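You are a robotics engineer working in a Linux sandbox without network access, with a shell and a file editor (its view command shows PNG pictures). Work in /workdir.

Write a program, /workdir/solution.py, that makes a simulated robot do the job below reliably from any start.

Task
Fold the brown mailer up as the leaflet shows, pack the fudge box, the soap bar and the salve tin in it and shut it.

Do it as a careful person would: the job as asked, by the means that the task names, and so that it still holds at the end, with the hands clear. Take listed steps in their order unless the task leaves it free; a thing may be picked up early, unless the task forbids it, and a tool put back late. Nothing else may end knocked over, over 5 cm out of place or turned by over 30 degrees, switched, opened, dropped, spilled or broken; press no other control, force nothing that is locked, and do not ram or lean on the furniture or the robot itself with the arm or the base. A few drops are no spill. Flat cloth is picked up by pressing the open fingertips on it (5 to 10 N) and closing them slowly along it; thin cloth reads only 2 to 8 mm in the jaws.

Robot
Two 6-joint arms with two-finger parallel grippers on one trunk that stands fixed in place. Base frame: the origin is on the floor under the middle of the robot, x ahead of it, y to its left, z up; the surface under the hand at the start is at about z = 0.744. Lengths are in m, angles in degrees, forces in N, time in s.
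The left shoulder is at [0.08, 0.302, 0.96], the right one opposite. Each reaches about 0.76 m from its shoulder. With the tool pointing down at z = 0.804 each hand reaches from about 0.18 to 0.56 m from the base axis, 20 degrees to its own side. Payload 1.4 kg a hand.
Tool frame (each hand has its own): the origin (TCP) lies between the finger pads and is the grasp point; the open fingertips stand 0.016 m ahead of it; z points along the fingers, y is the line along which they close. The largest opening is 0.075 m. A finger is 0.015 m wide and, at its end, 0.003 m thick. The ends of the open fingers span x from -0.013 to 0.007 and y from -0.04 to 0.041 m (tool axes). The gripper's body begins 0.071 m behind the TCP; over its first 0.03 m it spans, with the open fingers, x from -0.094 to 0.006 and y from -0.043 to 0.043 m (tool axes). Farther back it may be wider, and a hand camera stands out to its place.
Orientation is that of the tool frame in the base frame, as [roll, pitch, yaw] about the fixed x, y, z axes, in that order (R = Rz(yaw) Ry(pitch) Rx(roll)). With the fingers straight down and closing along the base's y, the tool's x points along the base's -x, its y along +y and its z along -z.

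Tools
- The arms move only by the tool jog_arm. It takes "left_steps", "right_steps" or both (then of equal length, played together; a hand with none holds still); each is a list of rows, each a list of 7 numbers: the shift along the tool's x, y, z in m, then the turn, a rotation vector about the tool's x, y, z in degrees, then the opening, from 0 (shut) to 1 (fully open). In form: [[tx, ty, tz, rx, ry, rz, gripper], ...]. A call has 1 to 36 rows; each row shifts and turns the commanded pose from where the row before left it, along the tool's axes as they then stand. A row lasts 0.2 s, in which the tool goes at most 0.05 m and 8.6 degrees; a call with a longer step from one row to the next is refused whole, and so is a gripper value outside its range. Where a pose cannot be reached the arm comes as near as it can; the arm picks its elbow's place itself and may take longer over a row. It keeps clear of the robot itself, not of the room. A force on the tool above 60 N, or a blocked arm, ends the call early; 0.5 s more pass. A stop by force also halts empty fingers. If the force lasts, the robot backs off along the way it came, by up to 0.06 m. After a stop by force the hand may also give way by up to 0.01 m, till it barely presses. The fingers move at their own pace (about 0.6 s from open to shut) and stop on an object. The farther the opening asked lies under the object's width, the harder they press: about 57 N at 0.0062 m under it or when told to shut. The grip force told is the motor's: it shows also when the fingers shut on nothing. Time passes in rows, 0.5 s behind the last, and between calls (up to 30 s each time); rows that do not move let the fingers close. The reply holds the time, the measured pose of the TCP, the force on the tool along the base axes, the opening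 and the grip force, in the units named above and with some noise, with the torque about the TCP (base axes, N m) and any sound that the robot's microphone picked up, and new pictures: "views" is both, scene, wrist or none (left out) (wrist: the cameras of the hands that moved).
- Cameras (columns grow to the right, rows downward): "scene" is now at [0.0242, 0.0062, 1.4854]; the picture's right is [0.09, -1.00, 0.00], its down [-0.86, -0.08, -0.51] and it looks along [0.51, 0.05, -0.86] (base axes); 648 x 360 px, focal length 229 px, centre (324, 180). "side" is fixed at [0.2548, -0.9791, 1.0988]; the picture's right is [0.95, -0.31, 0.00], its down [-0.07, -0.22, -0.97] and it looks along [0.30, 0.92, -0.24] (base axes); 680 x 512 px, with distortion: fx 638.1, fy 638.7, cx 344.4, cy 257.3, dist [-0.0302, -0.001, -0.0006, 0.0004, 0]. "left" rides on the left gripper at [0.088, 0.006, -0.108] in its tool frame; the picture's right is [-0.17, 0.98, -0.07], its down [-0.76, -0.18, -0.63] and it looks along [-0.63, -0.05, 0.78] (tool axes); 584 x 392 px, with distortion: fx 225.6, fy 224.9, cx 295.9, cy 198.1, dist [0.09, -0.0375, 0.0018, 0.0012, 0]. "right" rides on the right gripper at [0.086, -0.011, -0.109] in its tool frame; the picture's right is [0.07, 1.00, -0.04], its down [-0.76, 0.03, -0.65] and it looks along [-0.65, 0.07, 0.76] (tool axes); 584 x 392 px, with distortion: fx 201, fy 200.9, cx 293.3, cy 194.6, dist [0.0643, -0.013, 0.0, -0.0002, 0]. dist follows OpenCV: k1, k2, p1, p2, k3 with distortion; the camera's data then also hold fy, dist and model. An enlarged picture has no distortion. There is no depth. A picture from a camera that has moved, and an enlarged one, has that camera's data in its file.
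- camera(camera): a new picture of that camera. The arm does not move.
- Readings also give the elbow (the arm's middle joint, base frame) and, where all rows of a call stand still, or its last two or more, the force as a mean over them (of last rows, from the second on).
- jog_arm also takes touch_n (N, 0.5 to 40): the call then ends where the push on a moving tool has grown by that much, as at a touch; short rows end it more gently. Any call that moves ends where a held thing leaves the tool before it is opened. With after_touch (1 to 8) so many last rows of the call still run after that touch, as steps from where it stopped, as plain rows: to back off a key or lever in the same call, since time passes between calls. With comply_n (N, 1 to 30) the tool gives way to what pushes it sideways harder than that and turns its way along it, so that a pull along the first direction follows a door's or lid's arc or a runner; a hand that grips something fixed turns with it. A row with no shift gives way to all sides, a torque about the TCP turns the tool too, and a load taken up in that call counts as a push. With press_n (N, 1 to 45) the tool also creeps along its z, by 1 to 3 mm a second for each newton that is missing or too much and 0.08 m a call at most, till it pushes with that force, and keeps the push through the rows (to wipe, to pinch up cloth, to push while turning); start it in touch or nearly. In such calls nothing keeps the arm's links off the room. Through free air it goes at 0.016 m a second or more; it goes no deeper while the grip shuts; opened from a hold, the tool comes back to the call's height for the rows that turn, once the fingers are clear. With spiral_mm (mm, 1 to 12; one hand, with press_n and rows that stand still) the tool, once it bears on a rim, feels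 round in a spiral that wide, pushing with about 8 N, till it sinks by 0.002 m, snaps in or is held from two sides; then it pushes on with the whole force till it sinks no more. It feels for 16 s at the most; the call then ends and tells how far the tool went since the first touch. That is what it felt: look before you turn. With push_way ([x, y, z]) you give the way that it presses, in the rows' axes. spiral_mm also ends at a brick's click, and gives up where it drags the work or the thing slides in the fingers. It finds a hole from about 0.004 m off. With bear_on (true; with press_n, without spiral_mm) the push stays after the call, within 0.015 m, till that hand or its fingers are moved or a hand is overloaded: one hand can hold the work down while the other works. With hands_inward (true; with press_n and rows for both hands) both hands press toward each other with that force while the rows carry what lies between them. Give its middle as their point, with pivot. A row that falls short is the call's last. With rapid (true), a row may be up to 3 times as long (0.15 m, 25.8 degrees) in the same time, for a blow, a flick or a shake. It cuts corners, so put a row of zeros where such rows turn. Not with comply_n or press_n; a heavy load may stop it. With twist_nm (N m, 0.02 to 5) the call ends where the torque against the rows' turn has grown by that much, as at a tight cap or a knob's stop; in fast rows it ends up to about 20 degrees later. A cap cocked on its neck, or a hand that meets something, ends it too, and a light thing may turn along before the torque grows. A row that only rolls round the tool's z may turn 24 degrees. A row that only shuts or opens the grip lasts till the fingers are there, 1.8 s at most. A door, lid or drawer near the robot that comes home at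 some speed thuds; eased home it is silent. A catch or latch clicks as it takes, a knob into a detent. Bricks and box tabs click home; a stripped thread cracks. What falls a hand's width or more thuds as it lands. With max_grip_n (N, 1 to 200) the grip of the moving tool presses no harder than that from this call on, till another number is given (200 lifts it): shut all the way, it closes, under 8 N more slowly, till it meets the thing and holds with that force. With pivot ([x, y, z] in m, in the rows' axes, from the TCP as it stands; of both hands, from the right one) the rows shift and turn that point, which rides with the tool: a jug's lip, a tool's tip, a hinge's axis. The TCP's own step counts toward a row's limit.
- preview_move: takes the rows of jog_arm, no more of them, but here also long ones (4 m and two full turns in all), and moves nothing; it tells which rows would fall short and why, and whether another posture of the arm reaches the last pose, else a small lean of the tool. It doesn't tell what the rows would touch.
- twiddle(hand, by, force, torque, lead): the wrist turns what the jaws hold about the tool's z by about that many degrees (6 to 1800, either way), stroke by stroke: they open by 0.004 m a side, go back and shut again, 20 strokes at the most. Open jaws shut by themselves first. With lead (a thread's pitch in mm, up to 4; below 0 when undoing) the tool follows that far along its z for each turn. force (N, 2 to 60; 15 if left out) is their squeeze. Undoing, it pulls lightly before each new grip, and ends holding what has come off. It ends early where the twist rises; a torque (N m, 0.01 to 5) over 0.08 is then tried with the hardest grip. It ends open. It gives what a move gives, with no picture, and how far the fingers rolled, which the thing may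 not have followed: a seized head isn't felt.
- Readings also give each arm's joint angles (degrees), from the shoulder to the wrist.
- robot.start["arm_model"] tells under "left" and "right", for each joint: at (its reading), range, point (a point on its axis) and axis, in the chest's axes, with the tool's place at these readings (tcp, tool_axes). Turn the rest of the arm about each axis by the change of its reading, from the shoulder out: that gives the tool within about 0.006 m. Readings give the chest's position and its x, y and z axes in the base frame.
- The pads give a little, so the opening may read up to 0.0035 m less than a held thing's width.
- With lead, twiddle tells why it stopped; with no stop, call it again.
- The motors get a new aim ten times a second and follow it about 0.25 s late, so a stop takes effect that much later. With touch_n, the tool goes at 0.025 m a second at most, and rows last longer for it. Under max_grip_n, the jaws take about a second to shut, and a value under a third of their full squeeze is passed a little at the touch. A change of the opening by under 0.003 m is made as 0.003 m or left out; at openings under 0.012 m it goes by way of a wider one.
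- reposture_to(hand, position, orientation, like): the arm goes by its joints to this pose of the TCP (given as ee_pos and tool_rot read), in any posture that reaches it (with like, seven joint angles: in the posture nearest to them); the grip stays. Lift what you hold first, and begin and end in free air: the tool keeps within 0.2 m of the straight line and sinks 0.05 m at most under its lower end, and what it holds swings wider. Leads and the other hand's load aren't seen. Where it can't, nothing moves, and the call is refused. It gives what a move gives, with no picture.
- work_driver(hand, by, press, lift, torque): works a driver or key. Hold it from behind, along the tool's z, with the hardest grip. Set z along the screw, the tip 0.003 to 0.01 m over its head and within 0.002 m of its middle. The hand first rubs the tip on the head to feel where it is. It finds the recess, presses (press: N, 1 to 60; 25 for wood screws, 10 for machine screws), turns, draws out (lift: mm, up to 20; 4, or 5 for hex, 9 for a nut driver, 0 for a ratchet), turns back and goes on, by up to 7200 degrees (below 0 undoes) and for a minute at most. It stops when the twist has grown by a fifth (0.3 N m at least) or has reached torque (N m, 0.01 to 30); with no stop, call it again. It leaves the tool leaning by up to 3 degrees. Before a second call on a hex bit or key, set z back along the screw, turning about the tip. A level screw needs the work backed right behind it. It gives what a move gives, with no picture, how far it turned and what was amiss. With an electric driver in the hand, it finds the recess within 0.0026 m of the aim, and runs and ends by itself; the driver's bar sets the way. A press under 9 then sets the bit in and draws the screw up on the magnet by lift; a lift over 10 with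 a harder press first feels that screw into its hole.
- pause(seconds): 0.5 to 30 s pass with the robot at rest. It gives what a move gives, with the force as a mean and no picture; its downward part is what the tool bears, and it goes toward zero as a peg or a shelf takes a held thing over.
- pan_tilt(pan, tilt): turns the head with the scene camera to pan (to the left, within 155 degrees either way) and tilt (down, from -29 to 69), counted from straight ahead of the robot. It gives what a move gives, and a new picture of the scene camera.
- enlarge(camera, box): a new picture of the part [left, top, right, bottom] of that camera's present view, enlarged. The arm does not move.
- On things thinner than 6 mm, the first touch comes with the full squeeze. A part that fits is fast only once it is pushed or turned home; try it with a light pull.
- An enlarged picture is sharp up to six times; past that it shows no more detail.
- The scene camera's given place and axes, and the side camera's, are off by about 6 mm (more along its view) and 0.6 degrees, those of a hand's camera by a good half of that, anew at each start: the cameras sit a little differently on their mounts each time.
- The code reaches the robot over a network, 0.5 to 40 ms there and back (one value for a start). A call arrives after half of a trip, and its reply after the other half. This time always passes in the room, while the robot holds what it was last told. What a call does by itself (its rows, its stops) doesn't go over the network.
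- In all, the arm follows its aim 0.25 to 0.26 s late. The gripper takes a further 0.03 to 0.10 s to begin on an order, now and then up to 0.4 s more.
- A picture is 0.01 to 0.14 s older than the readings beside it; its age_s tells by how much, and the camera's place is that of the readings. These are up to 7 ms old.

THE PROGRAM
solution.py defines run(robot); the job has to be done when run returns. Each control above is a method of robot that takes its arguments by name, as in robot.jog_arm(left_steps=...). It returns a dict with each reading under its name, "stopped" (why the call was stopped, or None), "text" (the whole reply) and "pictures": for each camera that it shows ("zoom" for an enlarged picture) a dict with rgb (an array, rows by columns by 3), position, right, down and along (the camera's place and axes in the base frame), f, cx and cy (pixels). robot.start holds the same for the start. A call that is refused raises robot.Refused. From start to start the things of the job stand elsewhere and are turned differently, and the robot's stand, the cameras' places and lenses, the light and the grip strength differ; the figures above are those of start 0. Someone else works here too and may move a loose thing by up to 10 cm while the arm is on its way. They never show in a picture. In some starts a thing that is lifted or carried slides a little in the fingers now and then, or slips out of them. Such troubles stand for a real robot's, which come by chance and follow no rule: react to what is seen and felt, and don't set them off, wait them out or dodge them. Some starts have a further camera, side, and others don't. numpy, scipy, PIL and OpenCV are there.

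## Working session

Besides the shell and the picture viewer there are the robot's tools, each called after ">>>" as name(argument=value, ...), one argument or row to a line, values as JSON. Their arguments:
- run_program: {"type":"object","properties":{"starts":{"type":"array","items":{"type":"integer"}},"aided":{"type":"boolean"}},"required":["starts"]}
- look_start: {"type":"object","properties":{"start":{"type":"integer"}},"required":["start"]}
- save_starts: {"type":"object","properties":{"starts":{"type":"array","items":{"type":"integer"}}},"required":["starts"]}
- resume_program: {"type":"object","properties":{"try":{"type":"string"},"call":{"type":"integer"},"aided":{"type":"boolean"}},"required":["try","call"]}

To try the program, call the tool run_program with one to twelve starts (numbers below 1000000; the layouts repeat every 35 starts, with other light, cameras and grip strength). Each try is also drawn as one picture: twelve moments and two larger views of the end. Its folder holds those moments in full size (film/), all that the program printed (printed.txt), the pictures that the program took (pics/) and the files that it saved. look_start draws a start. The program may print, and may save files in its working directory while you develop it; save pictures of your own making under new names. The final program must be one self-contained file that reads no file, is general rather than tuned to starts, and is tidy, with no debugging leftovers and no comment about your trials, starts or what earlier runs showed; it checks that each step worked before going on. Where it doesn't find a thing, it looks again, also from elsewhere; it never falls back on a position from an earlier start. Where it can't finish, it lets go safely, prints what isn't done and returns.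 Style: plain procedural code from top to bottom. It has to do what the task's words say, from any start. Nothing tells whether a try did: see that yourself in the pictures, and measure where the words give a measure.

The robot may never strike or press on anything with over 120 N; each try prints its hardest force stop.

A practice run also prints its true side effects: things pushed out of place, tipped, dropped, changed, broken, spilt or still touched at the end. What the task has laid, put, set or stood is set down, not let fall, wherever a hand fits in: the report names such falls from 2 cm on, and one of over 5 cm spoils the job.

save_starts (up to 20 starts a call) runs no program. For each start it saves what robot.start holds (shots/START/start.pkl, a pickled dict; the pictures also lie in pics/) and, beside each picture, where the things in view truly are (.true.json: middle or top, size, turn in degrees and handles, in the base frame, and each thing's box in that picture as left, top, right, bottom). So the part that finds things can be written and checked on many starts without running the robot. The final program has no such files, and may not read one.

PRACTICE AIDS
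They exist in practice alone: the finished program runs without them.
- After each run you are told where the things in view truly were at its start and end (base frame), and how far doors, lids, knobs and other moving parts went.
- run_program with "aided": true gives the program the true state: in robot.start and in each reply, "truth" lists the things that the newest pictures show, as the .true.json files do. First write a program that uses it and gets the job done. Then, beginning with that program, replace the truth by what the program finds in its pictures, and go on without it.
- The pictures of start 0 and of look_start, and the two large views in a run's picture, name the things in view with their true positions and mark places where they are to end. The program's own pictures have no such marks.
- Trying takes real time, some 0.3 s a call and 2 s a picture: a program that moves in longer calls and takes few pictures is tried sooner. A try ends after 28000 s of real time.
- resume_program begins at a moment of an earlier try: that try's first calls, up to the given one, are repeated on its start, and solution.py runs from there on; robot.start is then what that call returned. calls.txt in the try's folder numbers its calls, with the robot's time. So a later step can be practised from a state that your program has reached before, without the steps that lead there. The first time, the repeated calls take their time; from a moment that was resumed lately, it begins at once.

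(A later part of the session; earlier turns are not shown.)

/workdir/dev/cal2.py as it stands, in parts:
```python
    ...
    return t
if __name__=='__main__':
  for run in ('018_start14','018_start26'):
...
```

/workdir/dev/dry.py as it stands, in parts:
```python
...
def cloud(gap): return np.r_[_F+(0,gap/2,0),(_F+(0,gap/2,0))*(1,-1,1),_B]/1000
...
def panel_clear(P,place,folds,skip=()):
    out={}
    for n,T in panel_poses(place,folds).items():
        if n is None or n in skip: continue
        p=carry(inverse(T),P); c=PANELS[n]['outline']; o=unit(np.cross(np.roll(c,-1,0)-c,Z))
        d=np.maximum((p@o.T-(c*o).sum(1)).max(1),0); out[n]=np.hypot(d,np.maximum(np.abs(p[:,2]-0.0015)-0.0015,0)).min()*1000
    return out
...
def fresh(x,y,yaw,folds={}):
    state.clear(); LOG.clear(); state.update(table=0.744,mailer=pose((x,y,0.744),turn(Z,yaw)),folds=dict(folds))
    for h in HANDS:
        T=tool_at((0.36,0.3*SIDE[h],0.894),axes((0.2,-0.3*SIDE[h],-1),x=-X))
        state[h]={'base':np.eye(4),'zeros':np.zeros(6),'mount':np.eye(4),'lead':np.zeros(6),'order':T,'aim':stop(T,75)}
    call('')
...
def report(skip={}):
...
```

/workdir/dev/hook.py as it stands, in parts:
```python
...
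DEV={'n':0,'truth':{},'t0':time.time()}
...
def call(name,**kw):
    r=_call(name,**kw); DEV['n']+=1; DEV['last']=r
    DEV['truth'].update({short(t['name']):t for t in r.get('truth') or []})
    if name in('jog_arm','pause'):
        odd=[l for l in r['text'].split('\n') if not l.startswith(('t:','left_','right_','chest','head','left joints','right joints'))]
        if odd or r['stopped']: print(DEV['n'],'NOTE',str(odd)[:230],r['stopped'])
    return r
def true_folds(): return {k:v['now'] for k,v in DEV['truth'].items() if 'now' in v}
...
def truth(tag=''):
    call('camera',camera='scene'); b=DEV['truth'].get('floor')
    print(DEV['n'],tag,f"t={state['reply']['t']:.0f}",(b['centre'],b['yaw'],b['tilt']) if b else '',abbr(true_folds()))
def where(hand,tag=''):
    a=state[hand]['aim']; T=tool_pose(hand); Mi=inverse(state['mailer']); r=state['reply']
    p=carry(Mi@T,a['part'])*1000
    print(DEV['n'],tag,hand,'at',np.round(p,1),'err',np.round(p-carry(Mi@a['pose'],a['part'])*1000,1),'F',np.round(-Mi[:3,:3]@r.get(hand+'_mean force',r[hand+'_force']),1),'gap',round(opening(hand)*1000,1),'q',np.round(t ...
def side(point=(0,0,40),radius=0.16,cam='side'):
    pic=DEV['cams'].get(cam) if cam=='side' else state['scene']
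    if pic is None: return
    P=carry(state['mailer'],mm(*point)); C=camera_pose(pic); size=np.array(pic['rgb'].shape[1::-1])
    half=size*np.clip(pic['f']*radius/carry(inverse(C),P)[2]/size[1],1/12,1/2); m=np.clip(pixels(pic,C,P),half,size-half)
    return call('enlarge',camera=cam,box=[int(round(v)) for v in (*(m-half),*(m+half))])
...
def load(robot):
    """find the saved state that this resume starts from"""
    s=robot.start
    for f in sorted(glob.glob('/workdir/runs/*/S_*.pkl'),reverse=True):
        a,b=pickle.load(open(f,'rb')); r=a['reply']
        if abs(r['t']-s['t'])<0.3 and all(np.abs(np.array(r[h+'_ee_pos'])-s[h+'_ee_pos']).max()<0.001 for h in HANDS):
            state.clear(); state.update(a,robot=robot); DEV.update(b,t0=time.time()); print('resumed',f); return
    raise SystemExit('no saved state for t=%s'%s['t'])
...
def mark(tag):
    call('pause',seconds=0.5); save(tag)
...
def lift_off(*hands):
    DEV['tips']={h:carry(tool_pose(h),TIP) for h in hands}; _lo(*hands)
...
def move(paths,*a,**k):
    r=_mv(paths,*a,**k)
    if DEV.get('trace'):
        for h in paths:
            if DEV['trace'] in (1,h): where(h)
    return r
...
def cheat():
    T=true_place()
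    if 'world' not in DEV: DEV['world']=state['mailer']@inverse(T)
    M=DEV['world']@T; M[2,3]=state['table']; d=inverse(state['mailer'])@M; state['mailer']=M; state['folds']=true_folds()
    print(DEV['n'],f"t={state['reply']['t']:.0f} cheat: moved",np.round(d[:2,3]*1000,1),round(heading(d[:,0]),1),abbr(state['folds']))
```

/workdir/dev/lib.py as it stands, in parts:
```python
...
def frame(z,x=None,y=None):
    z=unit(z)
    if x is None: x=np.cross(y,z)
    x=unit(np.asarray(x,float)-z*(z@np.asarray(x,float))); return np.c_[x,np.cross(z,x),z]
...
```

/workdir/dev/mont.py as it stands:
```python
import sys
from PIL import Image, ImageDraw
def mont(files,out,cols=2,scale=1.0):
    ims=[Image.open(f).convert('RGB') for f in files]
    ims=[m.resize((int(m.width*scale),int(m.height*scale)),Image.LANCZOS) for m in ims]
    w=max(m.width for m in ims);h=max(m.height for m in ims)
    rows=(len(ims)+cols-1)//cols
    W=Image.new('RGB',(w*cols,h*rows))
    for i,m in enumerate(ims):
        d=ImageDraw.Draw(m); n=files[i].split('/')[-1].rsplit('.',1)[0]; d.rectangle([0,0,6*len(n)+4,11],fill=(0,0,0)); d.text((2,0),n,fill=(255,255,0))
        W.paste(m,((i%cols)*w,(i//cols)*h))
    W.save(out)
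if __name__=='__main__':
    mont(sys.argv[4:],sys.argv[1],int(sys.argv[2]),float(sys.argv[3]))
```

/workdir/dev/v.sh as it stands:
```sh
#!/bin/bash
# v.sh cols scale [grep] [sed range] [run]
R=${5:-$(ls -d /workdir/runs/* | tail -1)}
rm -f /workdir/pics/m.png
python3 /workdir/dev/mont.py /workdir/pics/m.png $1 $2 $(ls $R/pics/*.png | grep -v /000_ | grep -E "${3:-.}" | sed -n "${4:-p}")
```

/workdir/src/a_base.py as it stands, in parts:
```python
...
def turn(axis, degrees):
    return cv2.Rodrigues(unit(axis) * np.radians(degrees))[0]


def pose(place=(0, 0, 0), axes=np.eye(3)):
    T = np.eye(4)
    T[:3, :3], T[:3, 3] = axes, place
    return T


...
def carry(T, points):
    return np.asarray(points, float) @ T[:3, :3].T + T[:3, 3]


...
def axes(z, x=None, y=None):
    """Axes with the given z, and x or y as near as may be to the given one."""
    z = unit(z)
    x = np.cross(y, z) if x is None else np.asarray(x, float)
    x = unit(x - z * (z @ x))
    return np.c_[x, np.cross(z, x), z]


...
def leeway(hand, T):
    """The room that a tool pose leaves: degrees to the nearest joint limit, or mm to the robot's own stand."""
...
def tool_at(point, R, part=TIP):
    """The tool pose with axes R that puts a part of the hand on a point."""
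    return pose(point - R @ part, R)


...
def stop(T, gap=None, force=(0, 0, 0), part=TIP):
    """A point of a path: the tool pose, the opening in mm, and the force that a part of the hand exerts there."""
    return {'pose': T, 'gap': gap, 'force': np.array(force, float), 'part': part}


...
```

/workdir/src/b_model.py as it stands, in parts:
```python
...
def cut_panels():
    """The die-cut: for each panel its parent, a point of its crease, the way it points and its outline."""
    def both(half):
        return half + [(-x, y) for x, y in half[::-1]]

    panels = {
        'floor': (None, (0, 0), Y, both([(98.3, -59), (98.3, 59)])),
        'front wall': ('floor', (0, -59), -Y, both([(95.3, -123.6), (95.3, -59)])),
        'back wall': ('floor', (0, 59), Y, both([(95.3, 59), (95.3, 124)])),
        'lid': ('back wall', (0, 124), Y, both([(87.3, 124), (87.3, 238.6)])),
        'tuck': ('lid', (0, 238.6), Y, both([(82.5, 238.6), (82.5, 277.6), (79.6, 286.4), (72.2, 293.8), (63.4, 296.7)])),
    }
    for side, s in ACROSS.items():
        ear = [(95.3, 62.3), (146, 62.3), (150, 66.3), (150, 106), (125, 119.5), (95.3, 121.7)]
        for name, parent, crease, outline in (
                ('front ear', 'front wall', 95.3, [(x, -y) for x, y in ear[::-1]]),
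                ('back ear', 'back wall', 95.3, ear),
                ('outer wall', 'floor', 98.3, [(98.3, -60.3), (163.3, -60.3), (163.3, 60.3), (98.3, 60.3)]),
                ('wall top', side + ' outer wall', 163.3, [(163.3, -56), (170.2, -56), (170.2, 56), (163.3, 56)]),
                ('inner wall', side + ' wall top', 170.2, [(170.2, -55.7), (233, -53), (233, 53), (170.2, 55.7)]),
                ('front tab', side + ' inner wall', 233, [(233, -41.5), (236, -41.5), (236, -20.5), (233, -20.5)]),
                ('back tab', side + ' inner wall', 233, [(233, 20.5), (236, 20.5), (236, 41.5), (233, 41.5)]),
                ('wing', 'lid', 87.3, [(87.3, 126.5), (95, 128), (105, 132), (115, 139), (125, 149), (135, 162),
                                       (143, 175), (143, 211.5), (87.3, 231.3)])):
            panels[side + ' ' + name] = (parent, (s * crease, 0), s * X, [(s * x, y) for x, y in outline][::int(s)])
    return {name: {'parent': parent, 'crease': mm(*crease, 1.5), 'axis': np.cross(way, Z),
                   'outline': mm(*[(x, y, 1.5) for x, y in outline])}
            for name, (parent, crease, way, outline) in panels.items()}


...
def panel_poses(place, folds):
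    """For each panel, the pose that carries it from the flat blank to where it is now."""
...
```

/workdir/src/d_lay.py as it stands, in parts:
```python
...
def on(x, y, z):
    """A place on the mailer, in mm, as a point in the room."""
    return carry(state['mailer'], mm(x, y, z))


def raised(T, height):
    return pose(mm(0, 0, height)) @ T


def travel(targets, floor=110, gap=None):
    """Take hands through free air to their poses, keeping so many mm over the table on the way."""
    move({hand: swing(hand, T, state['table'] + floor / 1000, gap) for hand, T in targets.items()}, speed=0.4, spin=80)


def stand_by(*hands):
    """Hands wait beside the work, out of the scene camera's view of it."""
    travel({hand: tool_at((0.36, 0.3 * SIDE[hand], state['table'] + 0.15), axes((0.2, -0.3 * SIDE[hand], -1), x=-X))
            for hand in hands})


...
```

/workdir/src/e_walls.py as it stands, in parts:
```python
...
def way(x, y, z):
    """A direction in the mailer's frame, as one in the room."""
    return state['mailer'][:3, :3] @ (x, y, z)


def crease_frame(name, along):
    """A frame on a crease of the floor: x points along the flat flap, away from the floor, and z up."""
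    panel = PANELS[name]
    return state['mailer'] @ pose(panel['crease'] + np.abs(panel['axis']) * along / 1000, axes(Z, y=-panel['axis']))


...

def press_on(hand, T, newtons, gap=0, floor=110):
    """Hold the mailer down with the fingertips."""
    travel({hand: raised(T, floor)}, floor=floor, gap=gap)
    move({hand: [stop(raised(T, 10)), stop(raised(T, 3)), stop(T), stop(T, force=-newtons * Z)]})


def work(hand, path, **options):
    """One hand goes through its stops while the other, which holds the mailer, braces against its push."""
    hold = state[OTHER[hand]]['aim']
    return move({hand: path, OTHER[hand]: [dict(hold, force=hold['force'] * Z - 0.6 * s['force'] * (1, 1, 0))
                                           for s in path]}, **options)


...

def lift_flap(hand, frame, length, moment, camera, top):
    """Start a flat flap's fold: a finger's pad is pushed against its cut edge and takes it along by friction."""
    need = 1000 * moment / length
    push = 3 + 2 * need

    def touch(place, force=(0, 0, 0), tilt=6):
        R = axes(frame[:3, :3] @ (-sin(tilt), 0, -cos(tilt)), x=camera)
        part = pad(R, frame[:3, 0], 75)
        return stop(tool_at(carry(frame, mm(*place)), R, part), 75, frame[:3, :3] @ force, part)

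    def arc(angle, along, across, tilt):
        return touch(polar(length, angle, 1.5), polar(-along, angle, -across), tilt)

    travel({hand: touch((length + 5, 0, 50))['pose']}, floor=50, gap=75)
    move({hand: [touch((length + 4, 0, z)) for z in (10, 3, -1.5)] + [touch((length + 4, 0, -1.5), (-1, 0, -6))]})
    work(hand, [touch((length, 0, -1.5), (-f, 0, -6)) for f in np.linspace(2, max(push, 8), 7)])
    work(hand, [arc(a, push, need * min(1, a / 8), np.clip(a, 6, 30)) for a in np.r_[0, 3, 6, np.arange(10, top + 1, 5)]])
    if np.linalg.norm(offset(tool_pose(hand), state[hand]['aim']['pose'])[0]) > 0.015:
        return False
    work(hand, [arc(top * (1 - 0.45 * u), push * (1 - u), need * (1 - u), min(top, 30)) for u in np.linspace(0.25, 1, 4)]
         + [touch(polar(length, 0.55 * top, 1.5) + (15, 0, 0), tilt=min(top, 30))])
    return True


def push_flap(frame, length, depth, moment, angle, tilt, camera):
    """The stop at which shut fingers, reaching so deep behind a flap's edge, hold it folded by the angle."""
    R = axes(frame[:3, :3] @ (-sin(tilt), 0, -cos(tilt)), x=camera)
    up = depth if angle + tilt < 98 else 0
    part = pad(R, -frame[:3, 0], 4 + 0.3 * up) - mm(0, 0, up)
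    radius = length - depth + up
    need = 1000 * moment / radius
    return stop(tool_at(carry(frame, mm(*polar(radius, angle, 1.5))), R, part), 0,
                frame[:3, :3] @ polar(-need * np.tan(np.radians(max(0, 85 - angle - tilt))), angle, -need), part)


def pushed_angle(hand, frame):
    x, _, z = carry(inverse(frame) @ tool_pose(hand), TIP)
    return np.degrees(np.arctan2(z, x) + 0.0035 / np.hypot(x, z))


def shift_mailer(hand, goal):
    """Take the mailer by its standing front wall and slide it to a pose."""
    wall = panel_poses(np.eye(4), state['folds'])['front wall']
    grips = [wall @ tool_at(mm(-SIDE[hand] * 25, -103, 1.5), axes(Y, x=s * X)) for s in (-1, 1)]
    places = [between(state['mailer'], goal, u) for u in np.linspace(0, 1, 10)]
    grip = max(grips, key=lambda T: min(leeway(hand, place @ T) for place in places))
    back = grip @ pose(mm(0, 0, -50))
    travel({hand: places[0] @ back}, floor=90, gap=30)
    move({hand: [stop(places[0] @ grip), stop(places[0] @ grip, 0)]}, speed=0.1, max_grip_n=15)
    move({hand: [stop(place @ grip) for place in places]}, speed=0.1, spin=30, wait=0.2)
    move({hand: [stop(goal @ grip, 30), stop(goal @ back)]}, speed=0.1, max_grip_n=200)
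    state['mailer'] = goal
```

View /workdir/pics/m.png

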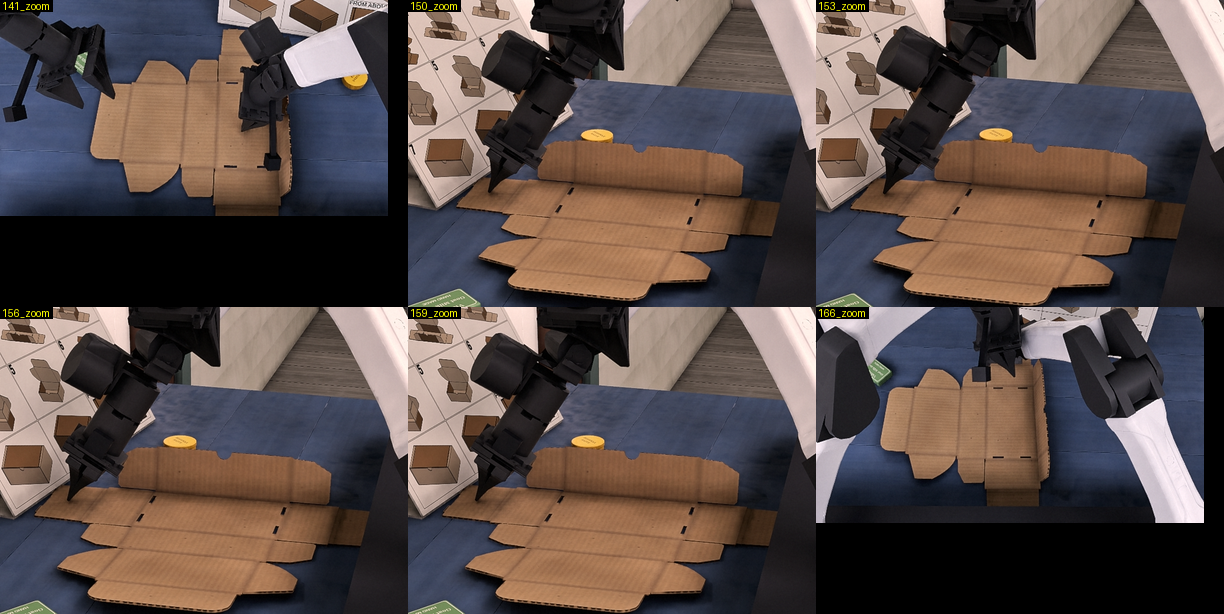

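```bash
cd /workdir && python3 - <<'EOF'
s=open('src/e_walls.py').read()
s=s.replace("def lift_flap(hand, frame, length, moment, camera, top):","def lift_flap(hand, frame, length, moment, top, tool):")
s=s.replace("""    def touch(place, force=(0, 0, 0), tilt=6):
        R = axes(frame[:3, :3] @ (-sin(tilt), 0, -cos(tilt)), x=camera)
""","""    def touch(place, force=(0, 0, 0), angle=0):
        R = tool(angle)
""")
s=s.replace("np.clip(a, 6, 30))","a)").replace("tilt=min(top, 30)","angle=top").replace("min(top, 30)","top").replace("push = 3 + 2 * need","push = 1.5 + 2.5 * need")
s=s.replace("angle, tilt, camera):","angle, R):").replace("    R = axes(frame[:3, :3] @ (-sin(tilt), 0, -cos(tilt)), x=camera)\n    up =","    tilt = np.degrees(np.arctan2(-R[:, 2] @ frame[:3, 0], -R[2, 2]))\n    up =")
s=s.replace('''def crease_frame''','''def leaning(across, along, camera):
    """Tool axes: the fingers point down, but by so many degrees toward the mailer's x and y."""
    return axes(way(sin(across), cos(across) * sin(along), -cos(across) * cos(along)), x=way(*camera, 0))


def crease_frame''')
open('src/e_walls.py','w').write(s)
EOF
cat > dev/d1.py <<'EOF'
exec(open('/workdir/dev/dry.py').read())
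def front():
    state['tag']='front'
    press_on('left',tool_at(on(0,30,3),leaning(0,-45,(-1,0))),22,floor=50)
    h='right'; F=crease_frame('front wall',30)
    lift_flap(h,F,64.6,0.22,45,lambda a:leaning(0,np.clip(a,6,30),(-1,0)))
    P=lambda a,m=0.22,L=64.6:push_flap(F,L,14,m,a,leaning(0,np.interp(a,(90,150),(30,15)),(-1,0)))
    move({h:[P(35,0,85),P(14,0,76),P(16,0)]}); work(h,[P(a) for a in range(20,151,10)]); lift_off('left','right'); stand_by('left','right')
def back(along,l0,l1,l2,hold):
    state['tag']='lift'; state['folds']['front wall']=80
    press_on('right',tool_at(on(0,10,3),leaning(10,20,(-1,0))),20,floor=90)
    h='left'; F=crease_frame('back wall',along); L=237.7
    lift_flap(h,F,L,0.25,32,lambda a:leaning(np.interp(a,(0,32),(l0,l1)),-np.clip(a,6,25),(-1,0))); lift_off('right'); state['tag']='push'
    press_on('right',tool_at(on(210,0,3),leaning(*hold)),15,floor=90)
    P=lambda a,m=0.22,L=L:push_flap(F,L,22,m,a,leaning(np.interp(a,(0,40,110,150),(l1,l2,l2,25)),-25,(-1,0)))
    move({h:[P(16,0,L+20),P(6,0,L+15),P(7,0)]})
    for a in range(10,151,10): state['folds']['back wall']=a; work(h,[P(a)])
if __name__=='__main__':
  for x,y,yaw in ((0.38,-0.03,-25),(0.38,-0.03,-35),(0.38,0.0,-30),(0.36,-0.03,-40)):
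    fresh(x,y,yaw); front(); back(-20,10,35,45,(0,30,(0,-1))); print(x,y,yaw); report()
EOF
time python3 dev/d1.py
```

```text
0.38 -0.03 -25
front left 63 leeway 28 [17, 40, 77, 60, 52, -1] hands 39 table 21 {'floor': 7}
front right 61 leeway 37 [-10, 8, 113, 51, 72, -7] hands 39 table 37 {'front wall': 11}
lift right 41 leeway 32 [36, 42, 119, 17, 94, 61] hands 172 table 40 {'floor': 10, 'front wall': 5}
lift left 28 leeway 39 [-3, 20, 103, 48, 75, -10] hands 172 table 43 {'tuck': 10}
push right 31 leeway 39 [15, 52, 59, 48, 67, -46] hands 60 table 39 {'right inner wall': 9}
push left 21 leeway 50 [-7, 35, 107, 9, 52, -14] hands 106 table 16 {'tuck': 0}
0.38 -0.03 -35
front left 63 leeway 12 [19, 52, 56, 76, 51, -11] hands 39 table 21 {'floor': 7}
front right 63 leeway 29 [11, 23, 146, -12, 69, 50] hands 39 table 37 {'front wall': 11}
lift right 42 leeway 34 [37, 41, 120, 17, 97, 71] hands 172 table 40 {'floor': 10, 'front wall': 5}
lift left 29 leeway 33 [11, 52, 65, 55, 81, -23] hands 172 table 43 {'tuck': 10}
push right 31 leeway 51 [13, 43, 76, 37, 70, -38] hands 84 table 39 {'right inner wall': 9}
push left 21 leeway 47 [-1, 42, 92, 20, 49, -17] hands 132 table 16 {'tuck': 0}
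0.38 0.0 -30
front left 61 leeway 20 [14, 43, 73, 68, 52, -9] hands 39 table 21 {'floor': 7}
front right 62 leeway 35 [15, 26, 140, -9, 69, 49] hands 39 table 37 {'front wall': 11}
lift right 42 leeway 33 [40, 45, 114, 20, 96, 69] hands 172 table 40 {'floor': 10, 'front wall': 5}
lift left 28 leeway 38 [-4, 21, 101, 50, 75, -13] hands 172 table 43 {'tuck': 10}
push right 31 leeway 45 [17, 49, 65, 42, 70, -39] hands 79 table 39 {'right inner wall': 9}
push left 21 leeway 46 [-6, 37, 101, 17, 48, -18] hands 128 table 16 {'tuck': 0}
0.36 -0.03 -40
front left 63 leeway 10 [21, 52, 57, 78, 51, -14] hands 39 table 21 {'floor': 7}
front right 64 leeway 12 [14, 19, 156, -20, 73, 58] hands 39 table 37 {'front wall': 11}
lift right 43 leeway 19 [40, 39, 125, 16, 99, 78] hands 172 table 40 {'floor': 10, 'front wall': 5}
lift left 29 leeway 31 [13, 53, 63, 57, 80, -27] hands 172 table 43 {'tuck': 10}
push right 32 leeway 51 [36, 19, 110, 28, 93, 67] hands 97 table 39 {'right inner wall': 9}
push left 21 leeway 45 [2, 36, 93, 23, 47, -18] hands 141 table 16 {'tuck': 0}
real	0m9.359s
user	0m9.330s
sys	0m0.085s
```

```bash
cd /workdir && python3 - <<'EOF'
s=open('src/e_walls.py').read()
s=s.replace("stop(T), stop(T, force=-newtons * Z)]})","stop(T), stop(T, force=4 * T[:3, 2]),\n                 stop(T, force=3 * T[:3, 2] - 4 * Z), stop(T, force=-newtons * Z)]})")
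open('src/e_walls.py','w').write(s)
EOF
cat > solution.py <<'EOF'
exec(open('/workdir/dev/hook.py').read())
def run(robot):
    load(robot); cheat()
    press_on('right',tool_at(on(0,15,3),leaning(10,15,(-1,0))),20,floor=90); where('right')
    DEV['trace']='left'
    h='left'; F=crease_frame('back wall',-20); L=237.7
    ok=lift_flap(h,F,L,0.25,40,lambda a:leaning(np.interp(a,(5,40),(5,35)),-np.clip(a,6,25),(-1,0))); truth()
    if not ok: return
    lift_off('right')
    press_on('right',tool_at(on(210,0,3),leaning(0,30,(0,-1))),15,floor=90); where('right')
    P=lambda a,m=0.22,L=L:push_flap(F,L,22,m,a,leaning(np.interp(a,(0,40,110,150),(25,40,40,25)),-25,(-1,0)))
    move({h:[P(20,0,L+20),P(6,0,L+15),P(7,0)]}); truth(); mark('b1')
    work(h,[P(a,0.22*min(1,a/30)) for a in range(10,91,5)]); truth(f'{pushed_angle(h,F):.0f}'); side((0,50,100),0.2)
    if true_folds()['back wall']<20: return
    for b in ((95,130),(135,145),(150,150)):
        work(h,[P(a) for a in range(b[0],b[1]+1,5)]); truth(f'{pushed_angle(h,F):.0f}'); side((0,0,80),0.2)
    call('pause',seconds=5); truth()
    work(h,[P(a,0) for a in range(145,59,-10)]); DEV['trace']=0;  truth('rest'); call('pause',seconds=5); truth('rest'); side((0,0,30),0.25,'scene')
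    mark('back')
EOF
```

```text
(no output)
```

>>> resume_program(
  try="035_start8",
  call=98,
  aided=true,
)

```text
start 8: the program ran to its end; ended at 179 s after 35 calls; force stops 0; side effects: farm box right inner is still touched; picture: runs/038_start8/film.png
truly, at the start (base frame, m): brown mailer middle [0.368, 0.042, 0.74], turned 1.0 degrees; fudge box middle [0.269, 0.498, 0.75], turned 164.0 degrees; brown mailer inside top [0.368, 0.046, 0.742], turned 1.0 degrees; soap bar middle [0.511, 0.309, 0.749], turned 45.0 degrees; salve tin middle [0.492, -0.259, 0.748], turned 139.0 degrees; brown mailer left front ear middle [0.248, -0.05, 0.74], turned to -0.0 degrees (shut 90.0, open 0.0); brown mailer left outer wall middle [0.237, 0.04, 0.74], turned to -0.0 degrees (shut 90.0, open 0.0); brown mailer front wall middle [0.369, -0.049, 0.74], turned to 0.0 degrees (shut 90.0, open 0.0); brown mailer left wall top middle [0.201, 0.039, 0.74], turned to -0.0 degrees (shut 90.0, open 0.0); brown mailer left inner wall middle [0.166, 0.038, 0.74], turned to -0.0 degrees (shut 90.0, open 0.0); brown mailer left back ear middle [0.245, 0.13, 0.74], turned to 0.0 degrees (shut 90.0, open 0.0); brown mailer lid middle [0.364, 0.223, 0.74], turned to -0.0 degrees (shut 90.0, open 0.0); brown mailer back wall middle [0.366, 0.134, 0.74], turned to -0.0 degrees (shut 90.0, open 0.0); brown mailer left lid wing middle [0.253, 0.222, 0.74], turned to 0.0 degrees (shut 90.0, open 0.0); brown mailer tuck flap middle [0.363, 0.31, 0.74], turned to -0.0 degrees (shut 90.0, open 0.0); brown mailer right front ear middle [0.491, -0.046, 0.74], turned to -0.0 degrees (shut 90.0, open 0.0)
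truly, at the end (base frame, m): brown mailer middle [0.38, -0.034, 0.74], turned -31.0 degrees; fudge box middle [0.269, 0.498, 0.75], turned 164.0 degrees; brown mailer inside top [0.382, -0.03, 0.742], turned -31.0 degrees; soap bar middle [0.525, 0.309, 0.749], turned 51.0 degrees; salve tin middle [0.492, -0.259, 0.748], turned 139.0 degrees; brown mailer right inner wall middle [0.552, -0.139, 0.74], turned to 0.2 degrees (shut 90.0, open 0.0); brown mailer right wall top middle [0.522, -0.121, 0.74], turned to -0.2 degrees (shut 90.0, open 0.0); brown mailer right outer wall middle [0.492, -0.102, 0.74], turned to 0.0 degrees (shut 90.0, open 0.0); brown mailer tuck flap middle [0.42, 0.033, 0.946], turned to 1.5 degrees (shut 90.0, open 0.0); brown mailer right front ear middle [0.448, -0.154, 0.771], turned to -0.9 degrees (shut 90.0, open 0.0); brown mailer right back ear middle [0.519, -0.039, 0.77], turned to 0.0 degrees (shut 90.0, open 0.0); brown mailer lid middle [0.421, 0.033, 0.86], turned to 17.0 degrees (shut 90.0, open 0.0); brown mailer left lid wing middle [0.326, 0.091, 0.861], turned to 0.1 degrees (shut 90.0, open 0.0); leaflet middle [0.698, -0.193, 0.872], turned -100.0 degrees; brown mailer right lid wing middle [0.515, -0.025, 0.861], turned to 0.1 degrees (shut 90.0, open 0.0); brown mailer back wall middle [0.416, 0.025, 0.772], turned to 72.9 degrees (shut 90.0, open 0.0)
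truly, parts that move: brown mailer left front ear turns from 90 (shut) to 0 (open) degrees: -0 at the start, -0.9 to -0 on the way, -0.9 at the end; brown mailer left outer wall turns from 90 (shut) to 0 (open) degrees: -0 at the start, -0 to -0 on the way, 0 at the end; brown mailer front wall turns from 90 (shut) to 0 (open) degrees: 0 at the start, 0 to 76.5 on the way, 76.5 at the end; brown mailer left wall top turns from 90 (shut) to 0 (open) degrees: -0 at the start, -0 to -0 on the way, 0 at the end; brown mailer left inner wall turns from 90 (shut) to 0 (open) degrees: -0 at the start, -0 to -0 on the way, 0 at the end; brown mailer left back ear turns from 90 (shut) to 0 (open) degrees: 0 at the start, 0 to 0.1 on the way, 0.1 at the end; brown mailer lid turns from 90 (shut) to 0 (open) degrees: -0 at the start, -0 to 35.4 on the way, 17 at the end; brown mailer back wall turns from 90 (shut) to 0 (open) degrees: -0 at the start, -0 to 72.9 on the way, 72.9 at the end
resumed /workdir/runs/035_start8/S_front.pkl
99 t=134 cheat: moved [ 0. -0.] 0.0 fw=76
101  right at [-6.9 11.  -0. ] err [-6.9 -4.  -3. ] F [  1.2   1.2 -21.6] gap 0.0 q [ 40.  38. 111.  15.  94.  72.]
102  left at [-20.4 262.5  52.9] err [-0.4 -1.9 -2.5] F [5.4 2.  0.5] gap 75.0 q [ 12.  55.  64.  59.  83. -20.]
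103  left at [-19.3 296.1  -1.3] err [ 0.7 -4.6 -1.3] F [-3.6 -1.8 -8.7] gap 75.0 q [ 12.  60.  68.  51.  82. -20.]
104  left at [-20.3 290.7  -1.2] err [-0.3 -6.  -1.2] F [ 1.9 -7.1 -6.2] gap 75.0 q [ 12.  59.  69.  51.  81. -19.]
105  left at [-21.3 234.6 149.9] err [-1.3 -7.4 -3.2] F [-4.5 -4.7 -1.6] gap 75.0 q [ 7. 23. 99. 33. 55. -8.]
106  left at [-19.4 294.8  89.4] err [ 0.6 -0.1  0.3] F [ 1.6  2.6 -0.8] gap 75.0 q [  0.  34.  98.  27.  54. -16.]
107  t=147 ([0.38, -0.033, 0.74], -31.0, 0) fw=76 l=8
110  right at [206.6  -4.3   1.1] err [-3.4 -4.3 -1.9] F [  2.4   2.2 -17.9] gap 0.0 q [ 15.  53.  83.  23.  69. -40.]
111  left at [ -8.6 326.5  -5.9] err [1.2 0.9 0.8] F [-4.1 -3.9  1.7] gap 0.0 q [ -1.  55.  82.  31.  56. -23.]
112  t=155 ([0.38, -0.034, 0.74], -31.0, 0) fw=76 l=8
SAVED b1 at call 113 t=156 real=32
114  left at [-14.9  60.1 222.4] err [ 5.1 -0.4  5.2] F [-3.3 -2.3 -1.3] gap 0.0 q [ 29.   7. 112.  18.  69.  15.]
115 90 t=160 ([0.38, -0.034, 0.741], -31.0, 0) fw=76 l=35 bw=64 t=4
117  left at [-19.8 -79.6 167.8] err [ 0.2 -1.1  0.1] F [ 3.5 -1.9  0.9] gap 0.0 q [ 50.  18. 107.  17.  80.  29.]
118 131 t=162 ([0.38, -0.034, 0.74], -31.0, 0) fw=76 l=32 bw=64 t=4
120  left at [ -19.1 -117.2  126.3] err [ 0.9 -0.3 -0.1] F [ 5.4 -2.8 -0.3] gap 0.0 q [ 54.  28. 101.  17.  79.  32.]
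121 146 t=164 ([0.38, -0.034, 0.74], -31.0, 0) fw=76 l=30 bw=64 t=3
123  left at [ -19.6 -128.8  109.6] err [ 0.4 -1.7 -1. ] F [ 2.  -0.5 -0.7] gap 0.0 q [ 55.  31. 100.  16.  78.  32.]
124 151 t=164 ([0.38, -0.034, 0.74], -31.0, 0) fw=76 l=30 bw=64 t=3
127  t=170 ([0.38, -0.034, 0.74], -31.0, 0) fw=76 l=30 bw=64 t=3
128  left at [ -3.9 156.8 199.6] err [ 2.   0.1 -0. ] F [2.7 0.6 0.1] gap 0.0 q [ 14.  16. 105.  24.  60.   2.]
129 rest t=173 ([0.38, -0.034, 0.74], -31.0, 0) fw=76 l=17 bw=73 t=2
131 rest t=178 ([0.38, -0.034, 0.74], -31.0, 0) fw=76 l=17 bw=73 t=2
SAVED back at call 133 t=179 real=71
```

```bash
cd /workdir && dev/v.sh 3 0.6 zoom
```

```text
(no output)
```

View /workdir/pics/m.png

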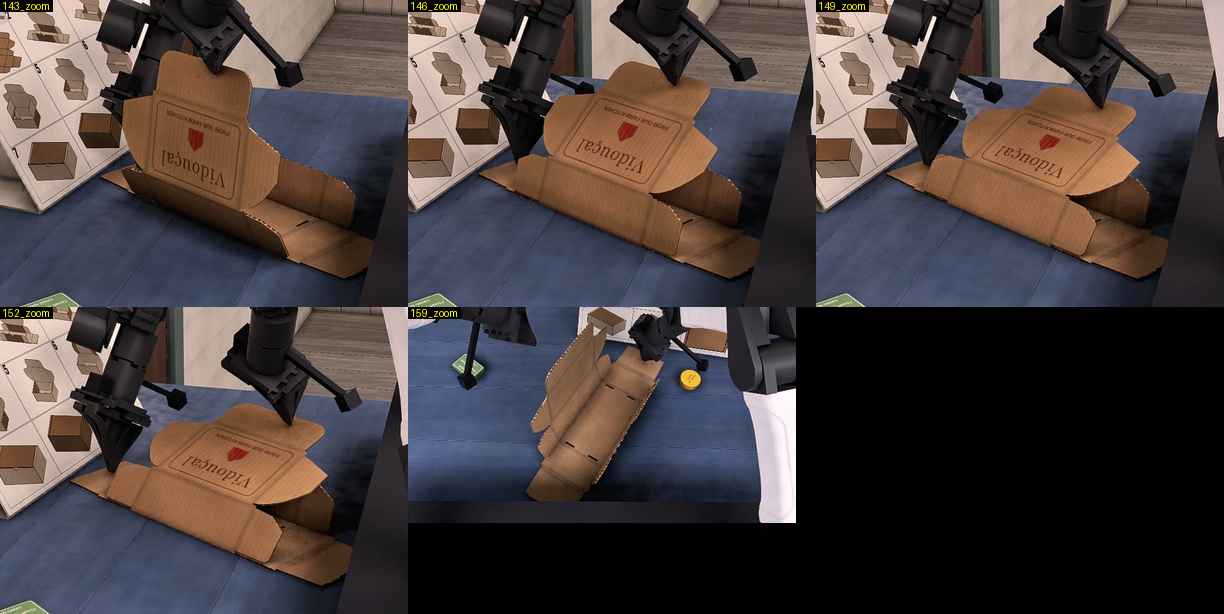

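```bash
cd /workdir
cat >> src/e_walls.py <<'EOF'


def behind(name, spot, angle, newtons, R, clear=0):
    """The stop at which shut fingertips, behind a spot of a flap, hold it folded by the angle."""
    P = panel_poses(state['mailer'], {**state['folds'], name: angle})[name]
    return dict(stop(tool_at(carry(P, mm(*spot, -3 - clear)), R), 0, newtons * P[:3, 2]), folds={name: angle})


def fold_ear(hand, end, top):
    s, name = ACROSS[hand], f'{hand} {end} ear'
    spot, R = (s * 139, ALONG[end] * 78), leaning(-s * 36, 22 if end == 'back' else -5, (s, 0))
    now = state['folds'].get(name, 0)
    start = behind(name, spot, now, 0, R, 12)
    away = pose(way(s * 0.04, 0, 0.03)) @ start['pose']
    travel({hand: raised(away, 40)}, floor=90, gap=0)
    work(hand, [stop(away), start] + [behind(name, spot, a, 1.6 * min(1, (a - now) / 30), R) for a in np.linspace(now, top, 14)], wait=0.4)
    work(hand, [behind(name, spot, a, 0, R) for a in np.linspace(top - 10, 60, 6)])
    move({hand: [stop(pose(way(s * 0.04, 0, 0.07)) @ state[hand]['aim']['pose'])]})
EOF
cat > dev/d2.py <<'EOF'
exec(open('/workdir/dev/dry.py').read())
for fo in ({'front wall':76,'back wall':73,'lid':17},{'front wall':88,'back wall':88,'lid':8}):
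    fresh(0.38,-0.02,-30,fo); state['tag']='shift'; shift_mailer('right',pose((0.39,0,0.744),turn(Z,-90)))
    for h in ('right','left'):
        state['tag']='hold'+h; s=ACROSS[h]; stand_by(h)
        press_on(OTHER[h],tool_at(on(-s*50,-10,3),leaning(s*8,25,(0,-1))),10,floor=90)
        for e in ALONG:
            state['tag']=h+e; fold_ear(h,e,155); state['folds'][f'{h} {e} ear']=90
        state['tag']='off'+h; lift_off(OTHER[h]); stand_by(*HANDS)
    report(); print()
EOF
python3 dev/d2.py
```

```text
shift right 44 leeway 5 [37, 11, 125, 31, 85, -113] hands 190 table 83 {'front wall': 0}
holdright right 10 leeway 37 [-10, 8, 113, 51, 72, -7] hands 223 table 144 {}
holdright left 11 leeway 31 [39, 35, 122, 7, 99, 38] hands 293 table 40 {'floor': 9}
rightfront right 33 leeway 39 [-6, 8, 116, 48, 69, -19] hands 40 table 34 {'right front ear': 0}
rightfront left 25 leeway 28 [39, 35, 122, 8, 98, 38] hands 40 table 40 {'floor': 9}
rightback right 30 leeway 36 [8, 21, 120, 12, 57, -82] hands 38 table 25 {'right front ear': 4, 'right back ear': 0, 'right wing': 0}
rightback left 25 leeway 27 [39, 35, 122, 8, 98, 38] hands 38 table 40 {'floor': 9}
offright left 15 leeway 37 [-10, 8, 112, 51, 72, -7] hands 144 table 40 {'floor': 9, 'tuck': 11}
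offright right 10 leeway 37 [-10, 8, 112, 51, 72, -7] hands 411 table 123 {}
holdleft left 1 leeway 37 [-10, 8, 112, 51, 72, -7] hands 540 table 189 {}
holdleft right 11 leeway 31 [39, 35, 122, 7, 99, 38] hands 293 table 40 {'floor': 9, 'right front ear': 2}
leftfront left 33 leeway 39 [-6, 8, 116, 48, 69, -19] hands 40 table 34 {'left front ear': 0}
leftfront right 25 leeway 28 [39, 35, 122, 8, 98, 38] hands 40 table 40 {'floor': 9, 'right front ear': 2}
leftback left 30 leeway 36 [8, 27, 123, 3, 57, -82] hands 38 table 25 {'left front ear': 4, 'left back ear': 0, 'left wing': 0}
leftback right 25 leeway 27 [39, 35, 122, 8, 98, 38] hands 38 table 40 {'floor': 9, 'right front ear': 2}
offleft right 15 leeway 37 [-10, 8, 112, 51, 72, -7] hands 144 table 40 {'floor': 9, 'tuck': 11, 'right front ear': 2}
offleft left 10 leeway 37 [-10, 8, 112, 51, 72, -7] hands 158 table 123 {}

shift right 44 leeway 8 [40, 23, 105, 49, 90, -110] hands 190 table 91 {'front wall': 0, 'lid': 0, 'tuck': 0, 'left wing': 1}
holdright right 10 leeway 32 [38, 28, 93, 56, 87, -33] hands 220 table 149 {'lid': 3, 'tuck': 0, 'right wing': 12}
holdright left 11 leeway 31 [39, 35, 122, 7, 99, 38] hands 293 table 40 {'floor': 9, 'front wall': 7, 'lid': 2, 'tuck': 0, 'left front ear': 7, 'left wing': 3}
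rightfront right 33 leeway 39 [-6, 8, 115, 49, 69, -19] hands 39 table 38 {'front wall': 7, 'lid': 7, 'right front ear': 0, 'right wing': 7}
rightfront left 25 leeway 28 [39, 35, 122, 8, 98, 38] hands 39 table 40 {'floor': 9, 'front wall': 7, 'lid': 7, 'left front ear': 7, 'left wing': 8}
rightback right 30 leeway 36 [8, 20, 121, 12, 57, -82] hands 37 table 30 {'front wall': 9, 'lid': 0, 'right front ear': 0, 'right back ear': 0, 'right wing': 0}
rightback left 25 leeway 27 [39, 35, 122, 8, 98, 38] hands 37 table 40 {'floor': 9, 'front wall': 7, 'lid': 7, 'left front ear': 7, 'left wing': 8}
offright left 15 leeway 37 [-10, 8, 112, 51, 72, -7] hands 143 table 40 {'floor': 9, 'front wall': 7, 'lid': 0, 'tuck': 0, 'left front ear': 7, 'left wing': 1}
offright right 10 leeway 37 [-10, 8, 112, 51, 72, -7] hands 411 table 119 {}
holdleft left 1 leeway 37 [-10, 8, 112, 51, 72, -7] hands 540 table 189 {}
holdleft right 11 leeway 31 [39, 35, 122, 7, 99, 38] hands 293 table 40 {'floor': 9, 'front wall': 7, 'lid': 2, 'tuck': 0, 'right front ear': 2, 'right wing': 3}
leftfront left 33 leeway 39 [-6, 8, 115, 49, 69, -19] hands 39 table 38 {'front wall': 7, 'lid': 7, 'left front ear': 0, 'left wing': 7}
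leftfront right 25 leeway 28 [39, 35, 122, 8, 98, 38] hands 39 table 40 {'floor': 9, 'front wall': 7, 'lid': 7, 'right front ear': 2, 'right wing': 8}
leftback left 30 leeway 36 [8, 20, 121, 12, 57, -82] hands 37 table 30 {'front wall': 9, 'lid': 0, 'left front ear': 0, 'left back ear': 0, 'left wing': 0}
leftback right 25 leeway 27 [39, 35, 122, 8, 98, 38] hands 37 table 40 {'floor': 9, 'front wall': 7, 'lid': 7, 'right front ear': 2, 'right wing': 8}
offleft right 15 leeway 37 [-10, 8, 112, 51, 72, -7] hands 143 table 40 {'floor': 9, 'front wall': 7, 'lid': 0, 'tuck': 0, 'right front ear': 2, 'right wing': 1}
offleft left 10 leeway 37 [-10, 8, 112, 51, 72, -7] hands 157 table 119 {}
```

```bash
cd /workdir && cat > dev/d3.py <<'EOF'
exec(open('/workdir/dev/dry.py').read())
import itertools
h='right'; s=1; name='right back ear'; c=cloud(0); up=c[:,2]<0.0
def R_of(az,lean,roll):
    out=way(s*cos(az),-sin(az),0); z=-out*sin(lean)-Z*cos(lean)
    return turn(z,s*roll)@axes(z,x=out)
for phi in (-10,20,50,80,110,135,155):
    res=[]
    for az,lean,roll in itertools.product((0,15,30,45,60),(35,45,55),(0,30,50,70,90)):
        worst_=[]
        for fo in ({'front wall':76,'back wall':73,'lid':17},{'front wall':88,'back wall':88,'lid':8}):
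            fo=dict(fo); fo['back wall']+=8*cos(phi)*(phi>0)
            fresh(0.39,0,-90,fo); a=behind(name,(139,78),phi,0,R_of(az,lean,roll)); P=carry(a['pose'],c[up])
            pc=panel_clear(P,state['mailer'],{**fo,name:phi},[n for n in PANELS if 'left' in n or n in('floor','right outer wall','right wall top','right inner wall') or 'tab' in n])
            ear=pc.pop(name); pc['table']=1000*(P[c[up][:,2]<-0.03,2].min()-0.744); pc['lw']=leeway(h,a['pose'])
            k=min(pc,key=pc.get); worst_.append((pc[k],k,ear))
        res.append((round(min(worst_)[0]),min(worst_)[1].split()[-1],round(min(w[2] for w in worst_)),az,lean,roll))
    res.sort(reverse=True); print(phi,[r for r in res if r[2]>=2 or phi<130][:7])
EOF
time python3 dev/d3.py
```

```text
-10 [(19, 'table', 1, 30, 55, 90), (19, 'table', 0, 30, 55, 70), (19, 'table', 0, 15, 55, 90), (19, 'table', 0, 15, 55, 70), (19, 'table', 0, 0, 55, 90), (19, 'table', 0, 0, 55, 70), (17, 'wing', 0, 0, 45, 90)]
20 [(22, 'table', 3, 0, 55, 90), (22, 'table', 3, 0, 55, 70), (22, 'table', 2, 15, 55, 70), (22, 'table', 1, 30, 55, 90), (22, 'table', 1, 15, 55, 90), (22, 'table', 0, 30, 55, 70), (18, 'ear', 0, 45, 55, 90)]
50 [(22, 'wing', 0, 45, 45, 90), (21, 'table', 5, 15, 55, 90), (21, 'table', 2, 45, 55, 70), (21, 'table', 2, 30, 55, 90), (21, 'table', 1, 45, 55, 90), (20, 'wing', 4, 30, 55, 70), (19, 'wall', 0, 60, 55, 70)]
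80 [(24, 'table', 8, 30, 55, 90), (19, 'wing', 6, 45, 55, 70), (14, 'ear', 5, 45, 55, 90), (14, 'ear', 3, 45, 45, 90), (11, 'wing', 11, 15, 55, 90), (9, 'wing', 6, 30, 45, 90), (9, 'table', 5, 60, 55, 50)]
110 [(9, 'wing', 14, 30, 55, 90), (6, 'wing', 13, 45, 55, 50), (5, 'wing', 9, 60, 45, 50), (5, 'wing', 6, 60, 45, 30), (5, 'wall', 0, 60, 45, 0), (5, 'ear', 9, 45, 45, 90), (4, 'wing', 12, 45, 55, 70)]
135 [(5, 'ear', 13, 60, 55, 50), (1, 'wing', 13, 60, 45, 70), (1, 'wing', 12, 45, 55, 70), (1, 'wing', 9, 60, 45, 50), (1, 'wing', 4, 60, 45, 30), (1, 'ear', 16, 45, 55, 90), (1, 'ear', 12, 60, 45, 90)]
155 [(6, 'wall', 9, 60, 55, 50), (6, 'ear', 12, 60, 55, 70), (2, 'ear', 13, 60, 45, 90), (0, 'wing', 10, 60, 35, 90), (0, 'wing', 8, 60, 45, 70), (0, 'wing', 8, 45, 55, 90), (0, 'wing', 6, 45, 55, 70)]
real	0m3.071s
user	0m3.199s
sys	0m0.048s
```

```bash
cd /workdir && python3 - <<'EOF'
s=open('src/e_walls.py').read()
a=s.index('def press_on'); b=s.index('def work')
s=s[:a]+'''def backed(T, far):
    """A tool pose, drawn back along the fingers by so many mm."""
    return T @ pose(mm(0, 0, -far))


def press_on(hand, T, newtons, gap=0, floor=85):
    """Hold the mailer down with the fingertips."""
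    travel({hand: backed(T, floor / -T[2, 2])}, floor=floor, gap=gap)
    move({hand: [stop(backed(T, 12)), stop(backed(T, 3)), stop(T), stop(T, force=4 * T[:3, 2]),
                 stop(T, force=3 * T[:3, 2] - 4 * Z), stop(T, force=-newtons * Z)]}, speed=0.15)


def let_go(hand):
    """A hand stops pressing, draws back and stands by."""
    T = state[hand]['aim']['pose']
    move({hand: [stop(T, force=3 * T[:3, 2]), stop(T), stop(backed(T, 100))]}, speed=0.15)
    stand_by(hand)


'''+s[b:]
a=s.index('def fold_ear')
s=s[:a]+'''def from_side(hand, forward, lean, roll):
    """Tool axes that lean out to the hand's side of the mailer, swung toward its front and rolled about the fingers."""
    out = way(ACROSS[hand] * cos(forward), -sin(forward), 0)
    z = -out * sin(lean) - Z * cos(lean)
    return turn(z, ACROSS[hand] * roll) @ axes(z, x=out)


def fold_ear(hand, end, top):
    s, name = ACROSS[hand], f'{hand} {end} ear'
    spot, now = (s * 140, ALONG[end] * 81), state['folds'].get(name, 0)

    def at(angle, newtons=0.0, clear=0):
        u = np.interp(angle, (20, 135), (0, 1))
        R = from_side(hand, 15 + 40 * u, 50, 90 - 30 * u) if end == 'back' else from_side(hand, 0, 38, 0)
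        return behind(name, spot, angle, newtons, R, clear)

    first, last = at(now, clear=22), at(45)
    outside = pose(way(s * 0.045, 0, 0.01))
    travel({hand: raised(outside @ first['pose'], 40)}, floor=70, gap=0)
    work(hand, [stop(outside @ first['pose']), first]
         + [at(a, 1.6 * min(1, (a - now) / 30)) for a in np.linspace(now, top, 14)], wait=0.4)
    work(hand, [at(a) for a in np.linspace(top - 10, 45, 6)]
         + [stop(outside @ last['pose']), stop(raised(outside @ last['pose'], 50))])
'''
s=s.replace("    grip = max(grips, key=lambda T: min(leeway(hand, place @ T) for place in places))\n","    grip = max(grips, key=lambda T: min(leeway(hand, place @ T) for place in places))\n")
open('src/e_walls.py','w').write(s)
s=open('src/d_lay.py').read()
s=s.replace("(0.36, 0.3 * SIDE[hand], state['table'] + 0.15), axes((0.2, -0.3 * SIDE[hand], -1), x=-X)","(0.34, 0.28 * SIDE[hand], state['table'] + 0.14), axes((0.35, -0.3 * SIDE[hand], -1), x=-X)")
open('src/d_lay.py','w').write(s)
EOF
cat > dev/d2.py <<'EOF'
exec(open('/workdir/dev/dry.py').read())
for fo in ({'front wall':76,'back wall':73,'lid':17},{'front wall':84,'back wall':84,'lid':8}):
    fresh(0.38,-0.02,-30,fo); state['tag']='shift'; stand_by(*HANDS); shift_mailer('right',pose((0.40,0,0.744),turn(Z,-90))); stand_by('right')
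    for h in ('right','left'):
        state['tag']='hold'+h; s=ACROSS[h]
        press_on(OTHER[h],tool_at(on(-s*42,-12,3),leaning(s*4,25,(0,-1))),10)
        for e in ('back','front'):
            state['tag']=h+e; fold_ear(h,e,130); state['folds'][f'{h} {e} ear']=68
        state['tag']='off'+h; stand_by(h); let_go(OTHER[h])
        if fo['lid']==8: break
    report(); print()
EOF
python3 dev/d2.py
```

```text
shift left 2 leeway 44 [-8, 2, 120, 44, 72, -4] hands 497 table 165 {}
shift right 56 leeway 5 [37, 11, 124, 31, 85, -113] hands 169 table 83 {'front wall': 0, 'lid': 10}
holdright left 12 leeway 44 [40, 38, 115, 13, 102, 38] hands 263 table 41 {'floor': 9}
rightback right 33 leeway 36 [21, 30, 139, -38, 75, 51] hands 66 table 25 {'right back ear': 0, 'right wing': 8}
rightback left 29 leeway 42 [40, 38, 115, 13, 101, 38] hands 66 table 41 {'floor': 9}
rightfront right 37 leeway 34 [13, 17, 141, 11, 53, -73] hands 41 table 31 {'right front ear': 0}
rightfront left 29 leeway 41 [40, 38, 115, 13, 101, 38] hands 41 table 41 {'floor': 9}
offright right 6 leeway 47 [6, 9, 120, 41, 56, -66] hands 182 table 139 {}
offright left 11 leeway 47 [-7, -4, 128, 38, 72, -2] hands 263 table 41 {'floor': 9}
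holdleft right 12 leeway 44 [40, 38, 115, 13, 102, 38] hands 263 table 41 {'floor': 9, 'right front ear': 7}
leftback left 33 leeway 36 [21, 30, 139, -38, 75, 51] hands 66 table 25 {'left back ear': 0, 'left wing': 8}
leftback right 29 leeway 42 [40, 38, 115, 13, 101, 38] hands 66 table 41 {'floor': 9, 'right front ear': 7}
leftfront left 37 leeway 34 [13, 17, 141, 11, 53, -73] hands 41 table 31 {'left front ear': 0}
leftfront right 29 leeway 41 [40, 38, 115, 13, 101, 38] hands 41 table 41 {'floor': 9, 'right front ear': 7}
offleft left 6 leeway 47 [6, 9, 120, 41, 56, -66] hands 182 table 139 {}
offleft right 11 leeway 47 [-7, -4, 128, 38, 72, -2] hands 263 table 41 {'floor': 9, 'right front ear': 7}

shift left 2 leeway 44 [-8, 2, 120, 44, 72, -4] hands 497 table 165 {}
shift right 56 leeway 7 [39, 19, 112, 44, 88, -111] hands 169 table 89 {'front wall': 0, 'lid': 0, 'tuck': 0, 'left wing': 6}
holdright left 12 leeway 44 [40, 38, 115, 13, 102, 38] hands 263 table 41 {'floor': 9, 'front wall': 10, 'left front ear': 11}
rightback right 33 leeway 35 [21, 31, 140, -40, 75, 51] hands 66 table 31 {'right front ear': 11, 'right back ear': 0, 'right wing': 0}
rightback left 29 leeway 42 [40, 38, 115, 13, 101, 38] hands 66 table 41 {'floor': 9, 'front wall': 10, 'left front ear': 11}
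rightfront right 37 leeway 34 [13, 17, 141, 13, 53, -74] hands 40 table 35 {'right front ear': 0}
rightfront left 29 leeway 41 [40, 38, 115, 13, 101, 38] hands 40 table 41 {'floor': 9, 'front wall': 10, 'left front ear': 11}
offright right 6 leeway 46 [6, 10, 119, 42, 56, -66] hands 182 table 139 {}
offright left 11 leeway 47 [-7, -4, 128, 38, 72, -2] hands 263 table 41 {'floor': 9, 'front wall': 10, 'left front ear': 11}
```

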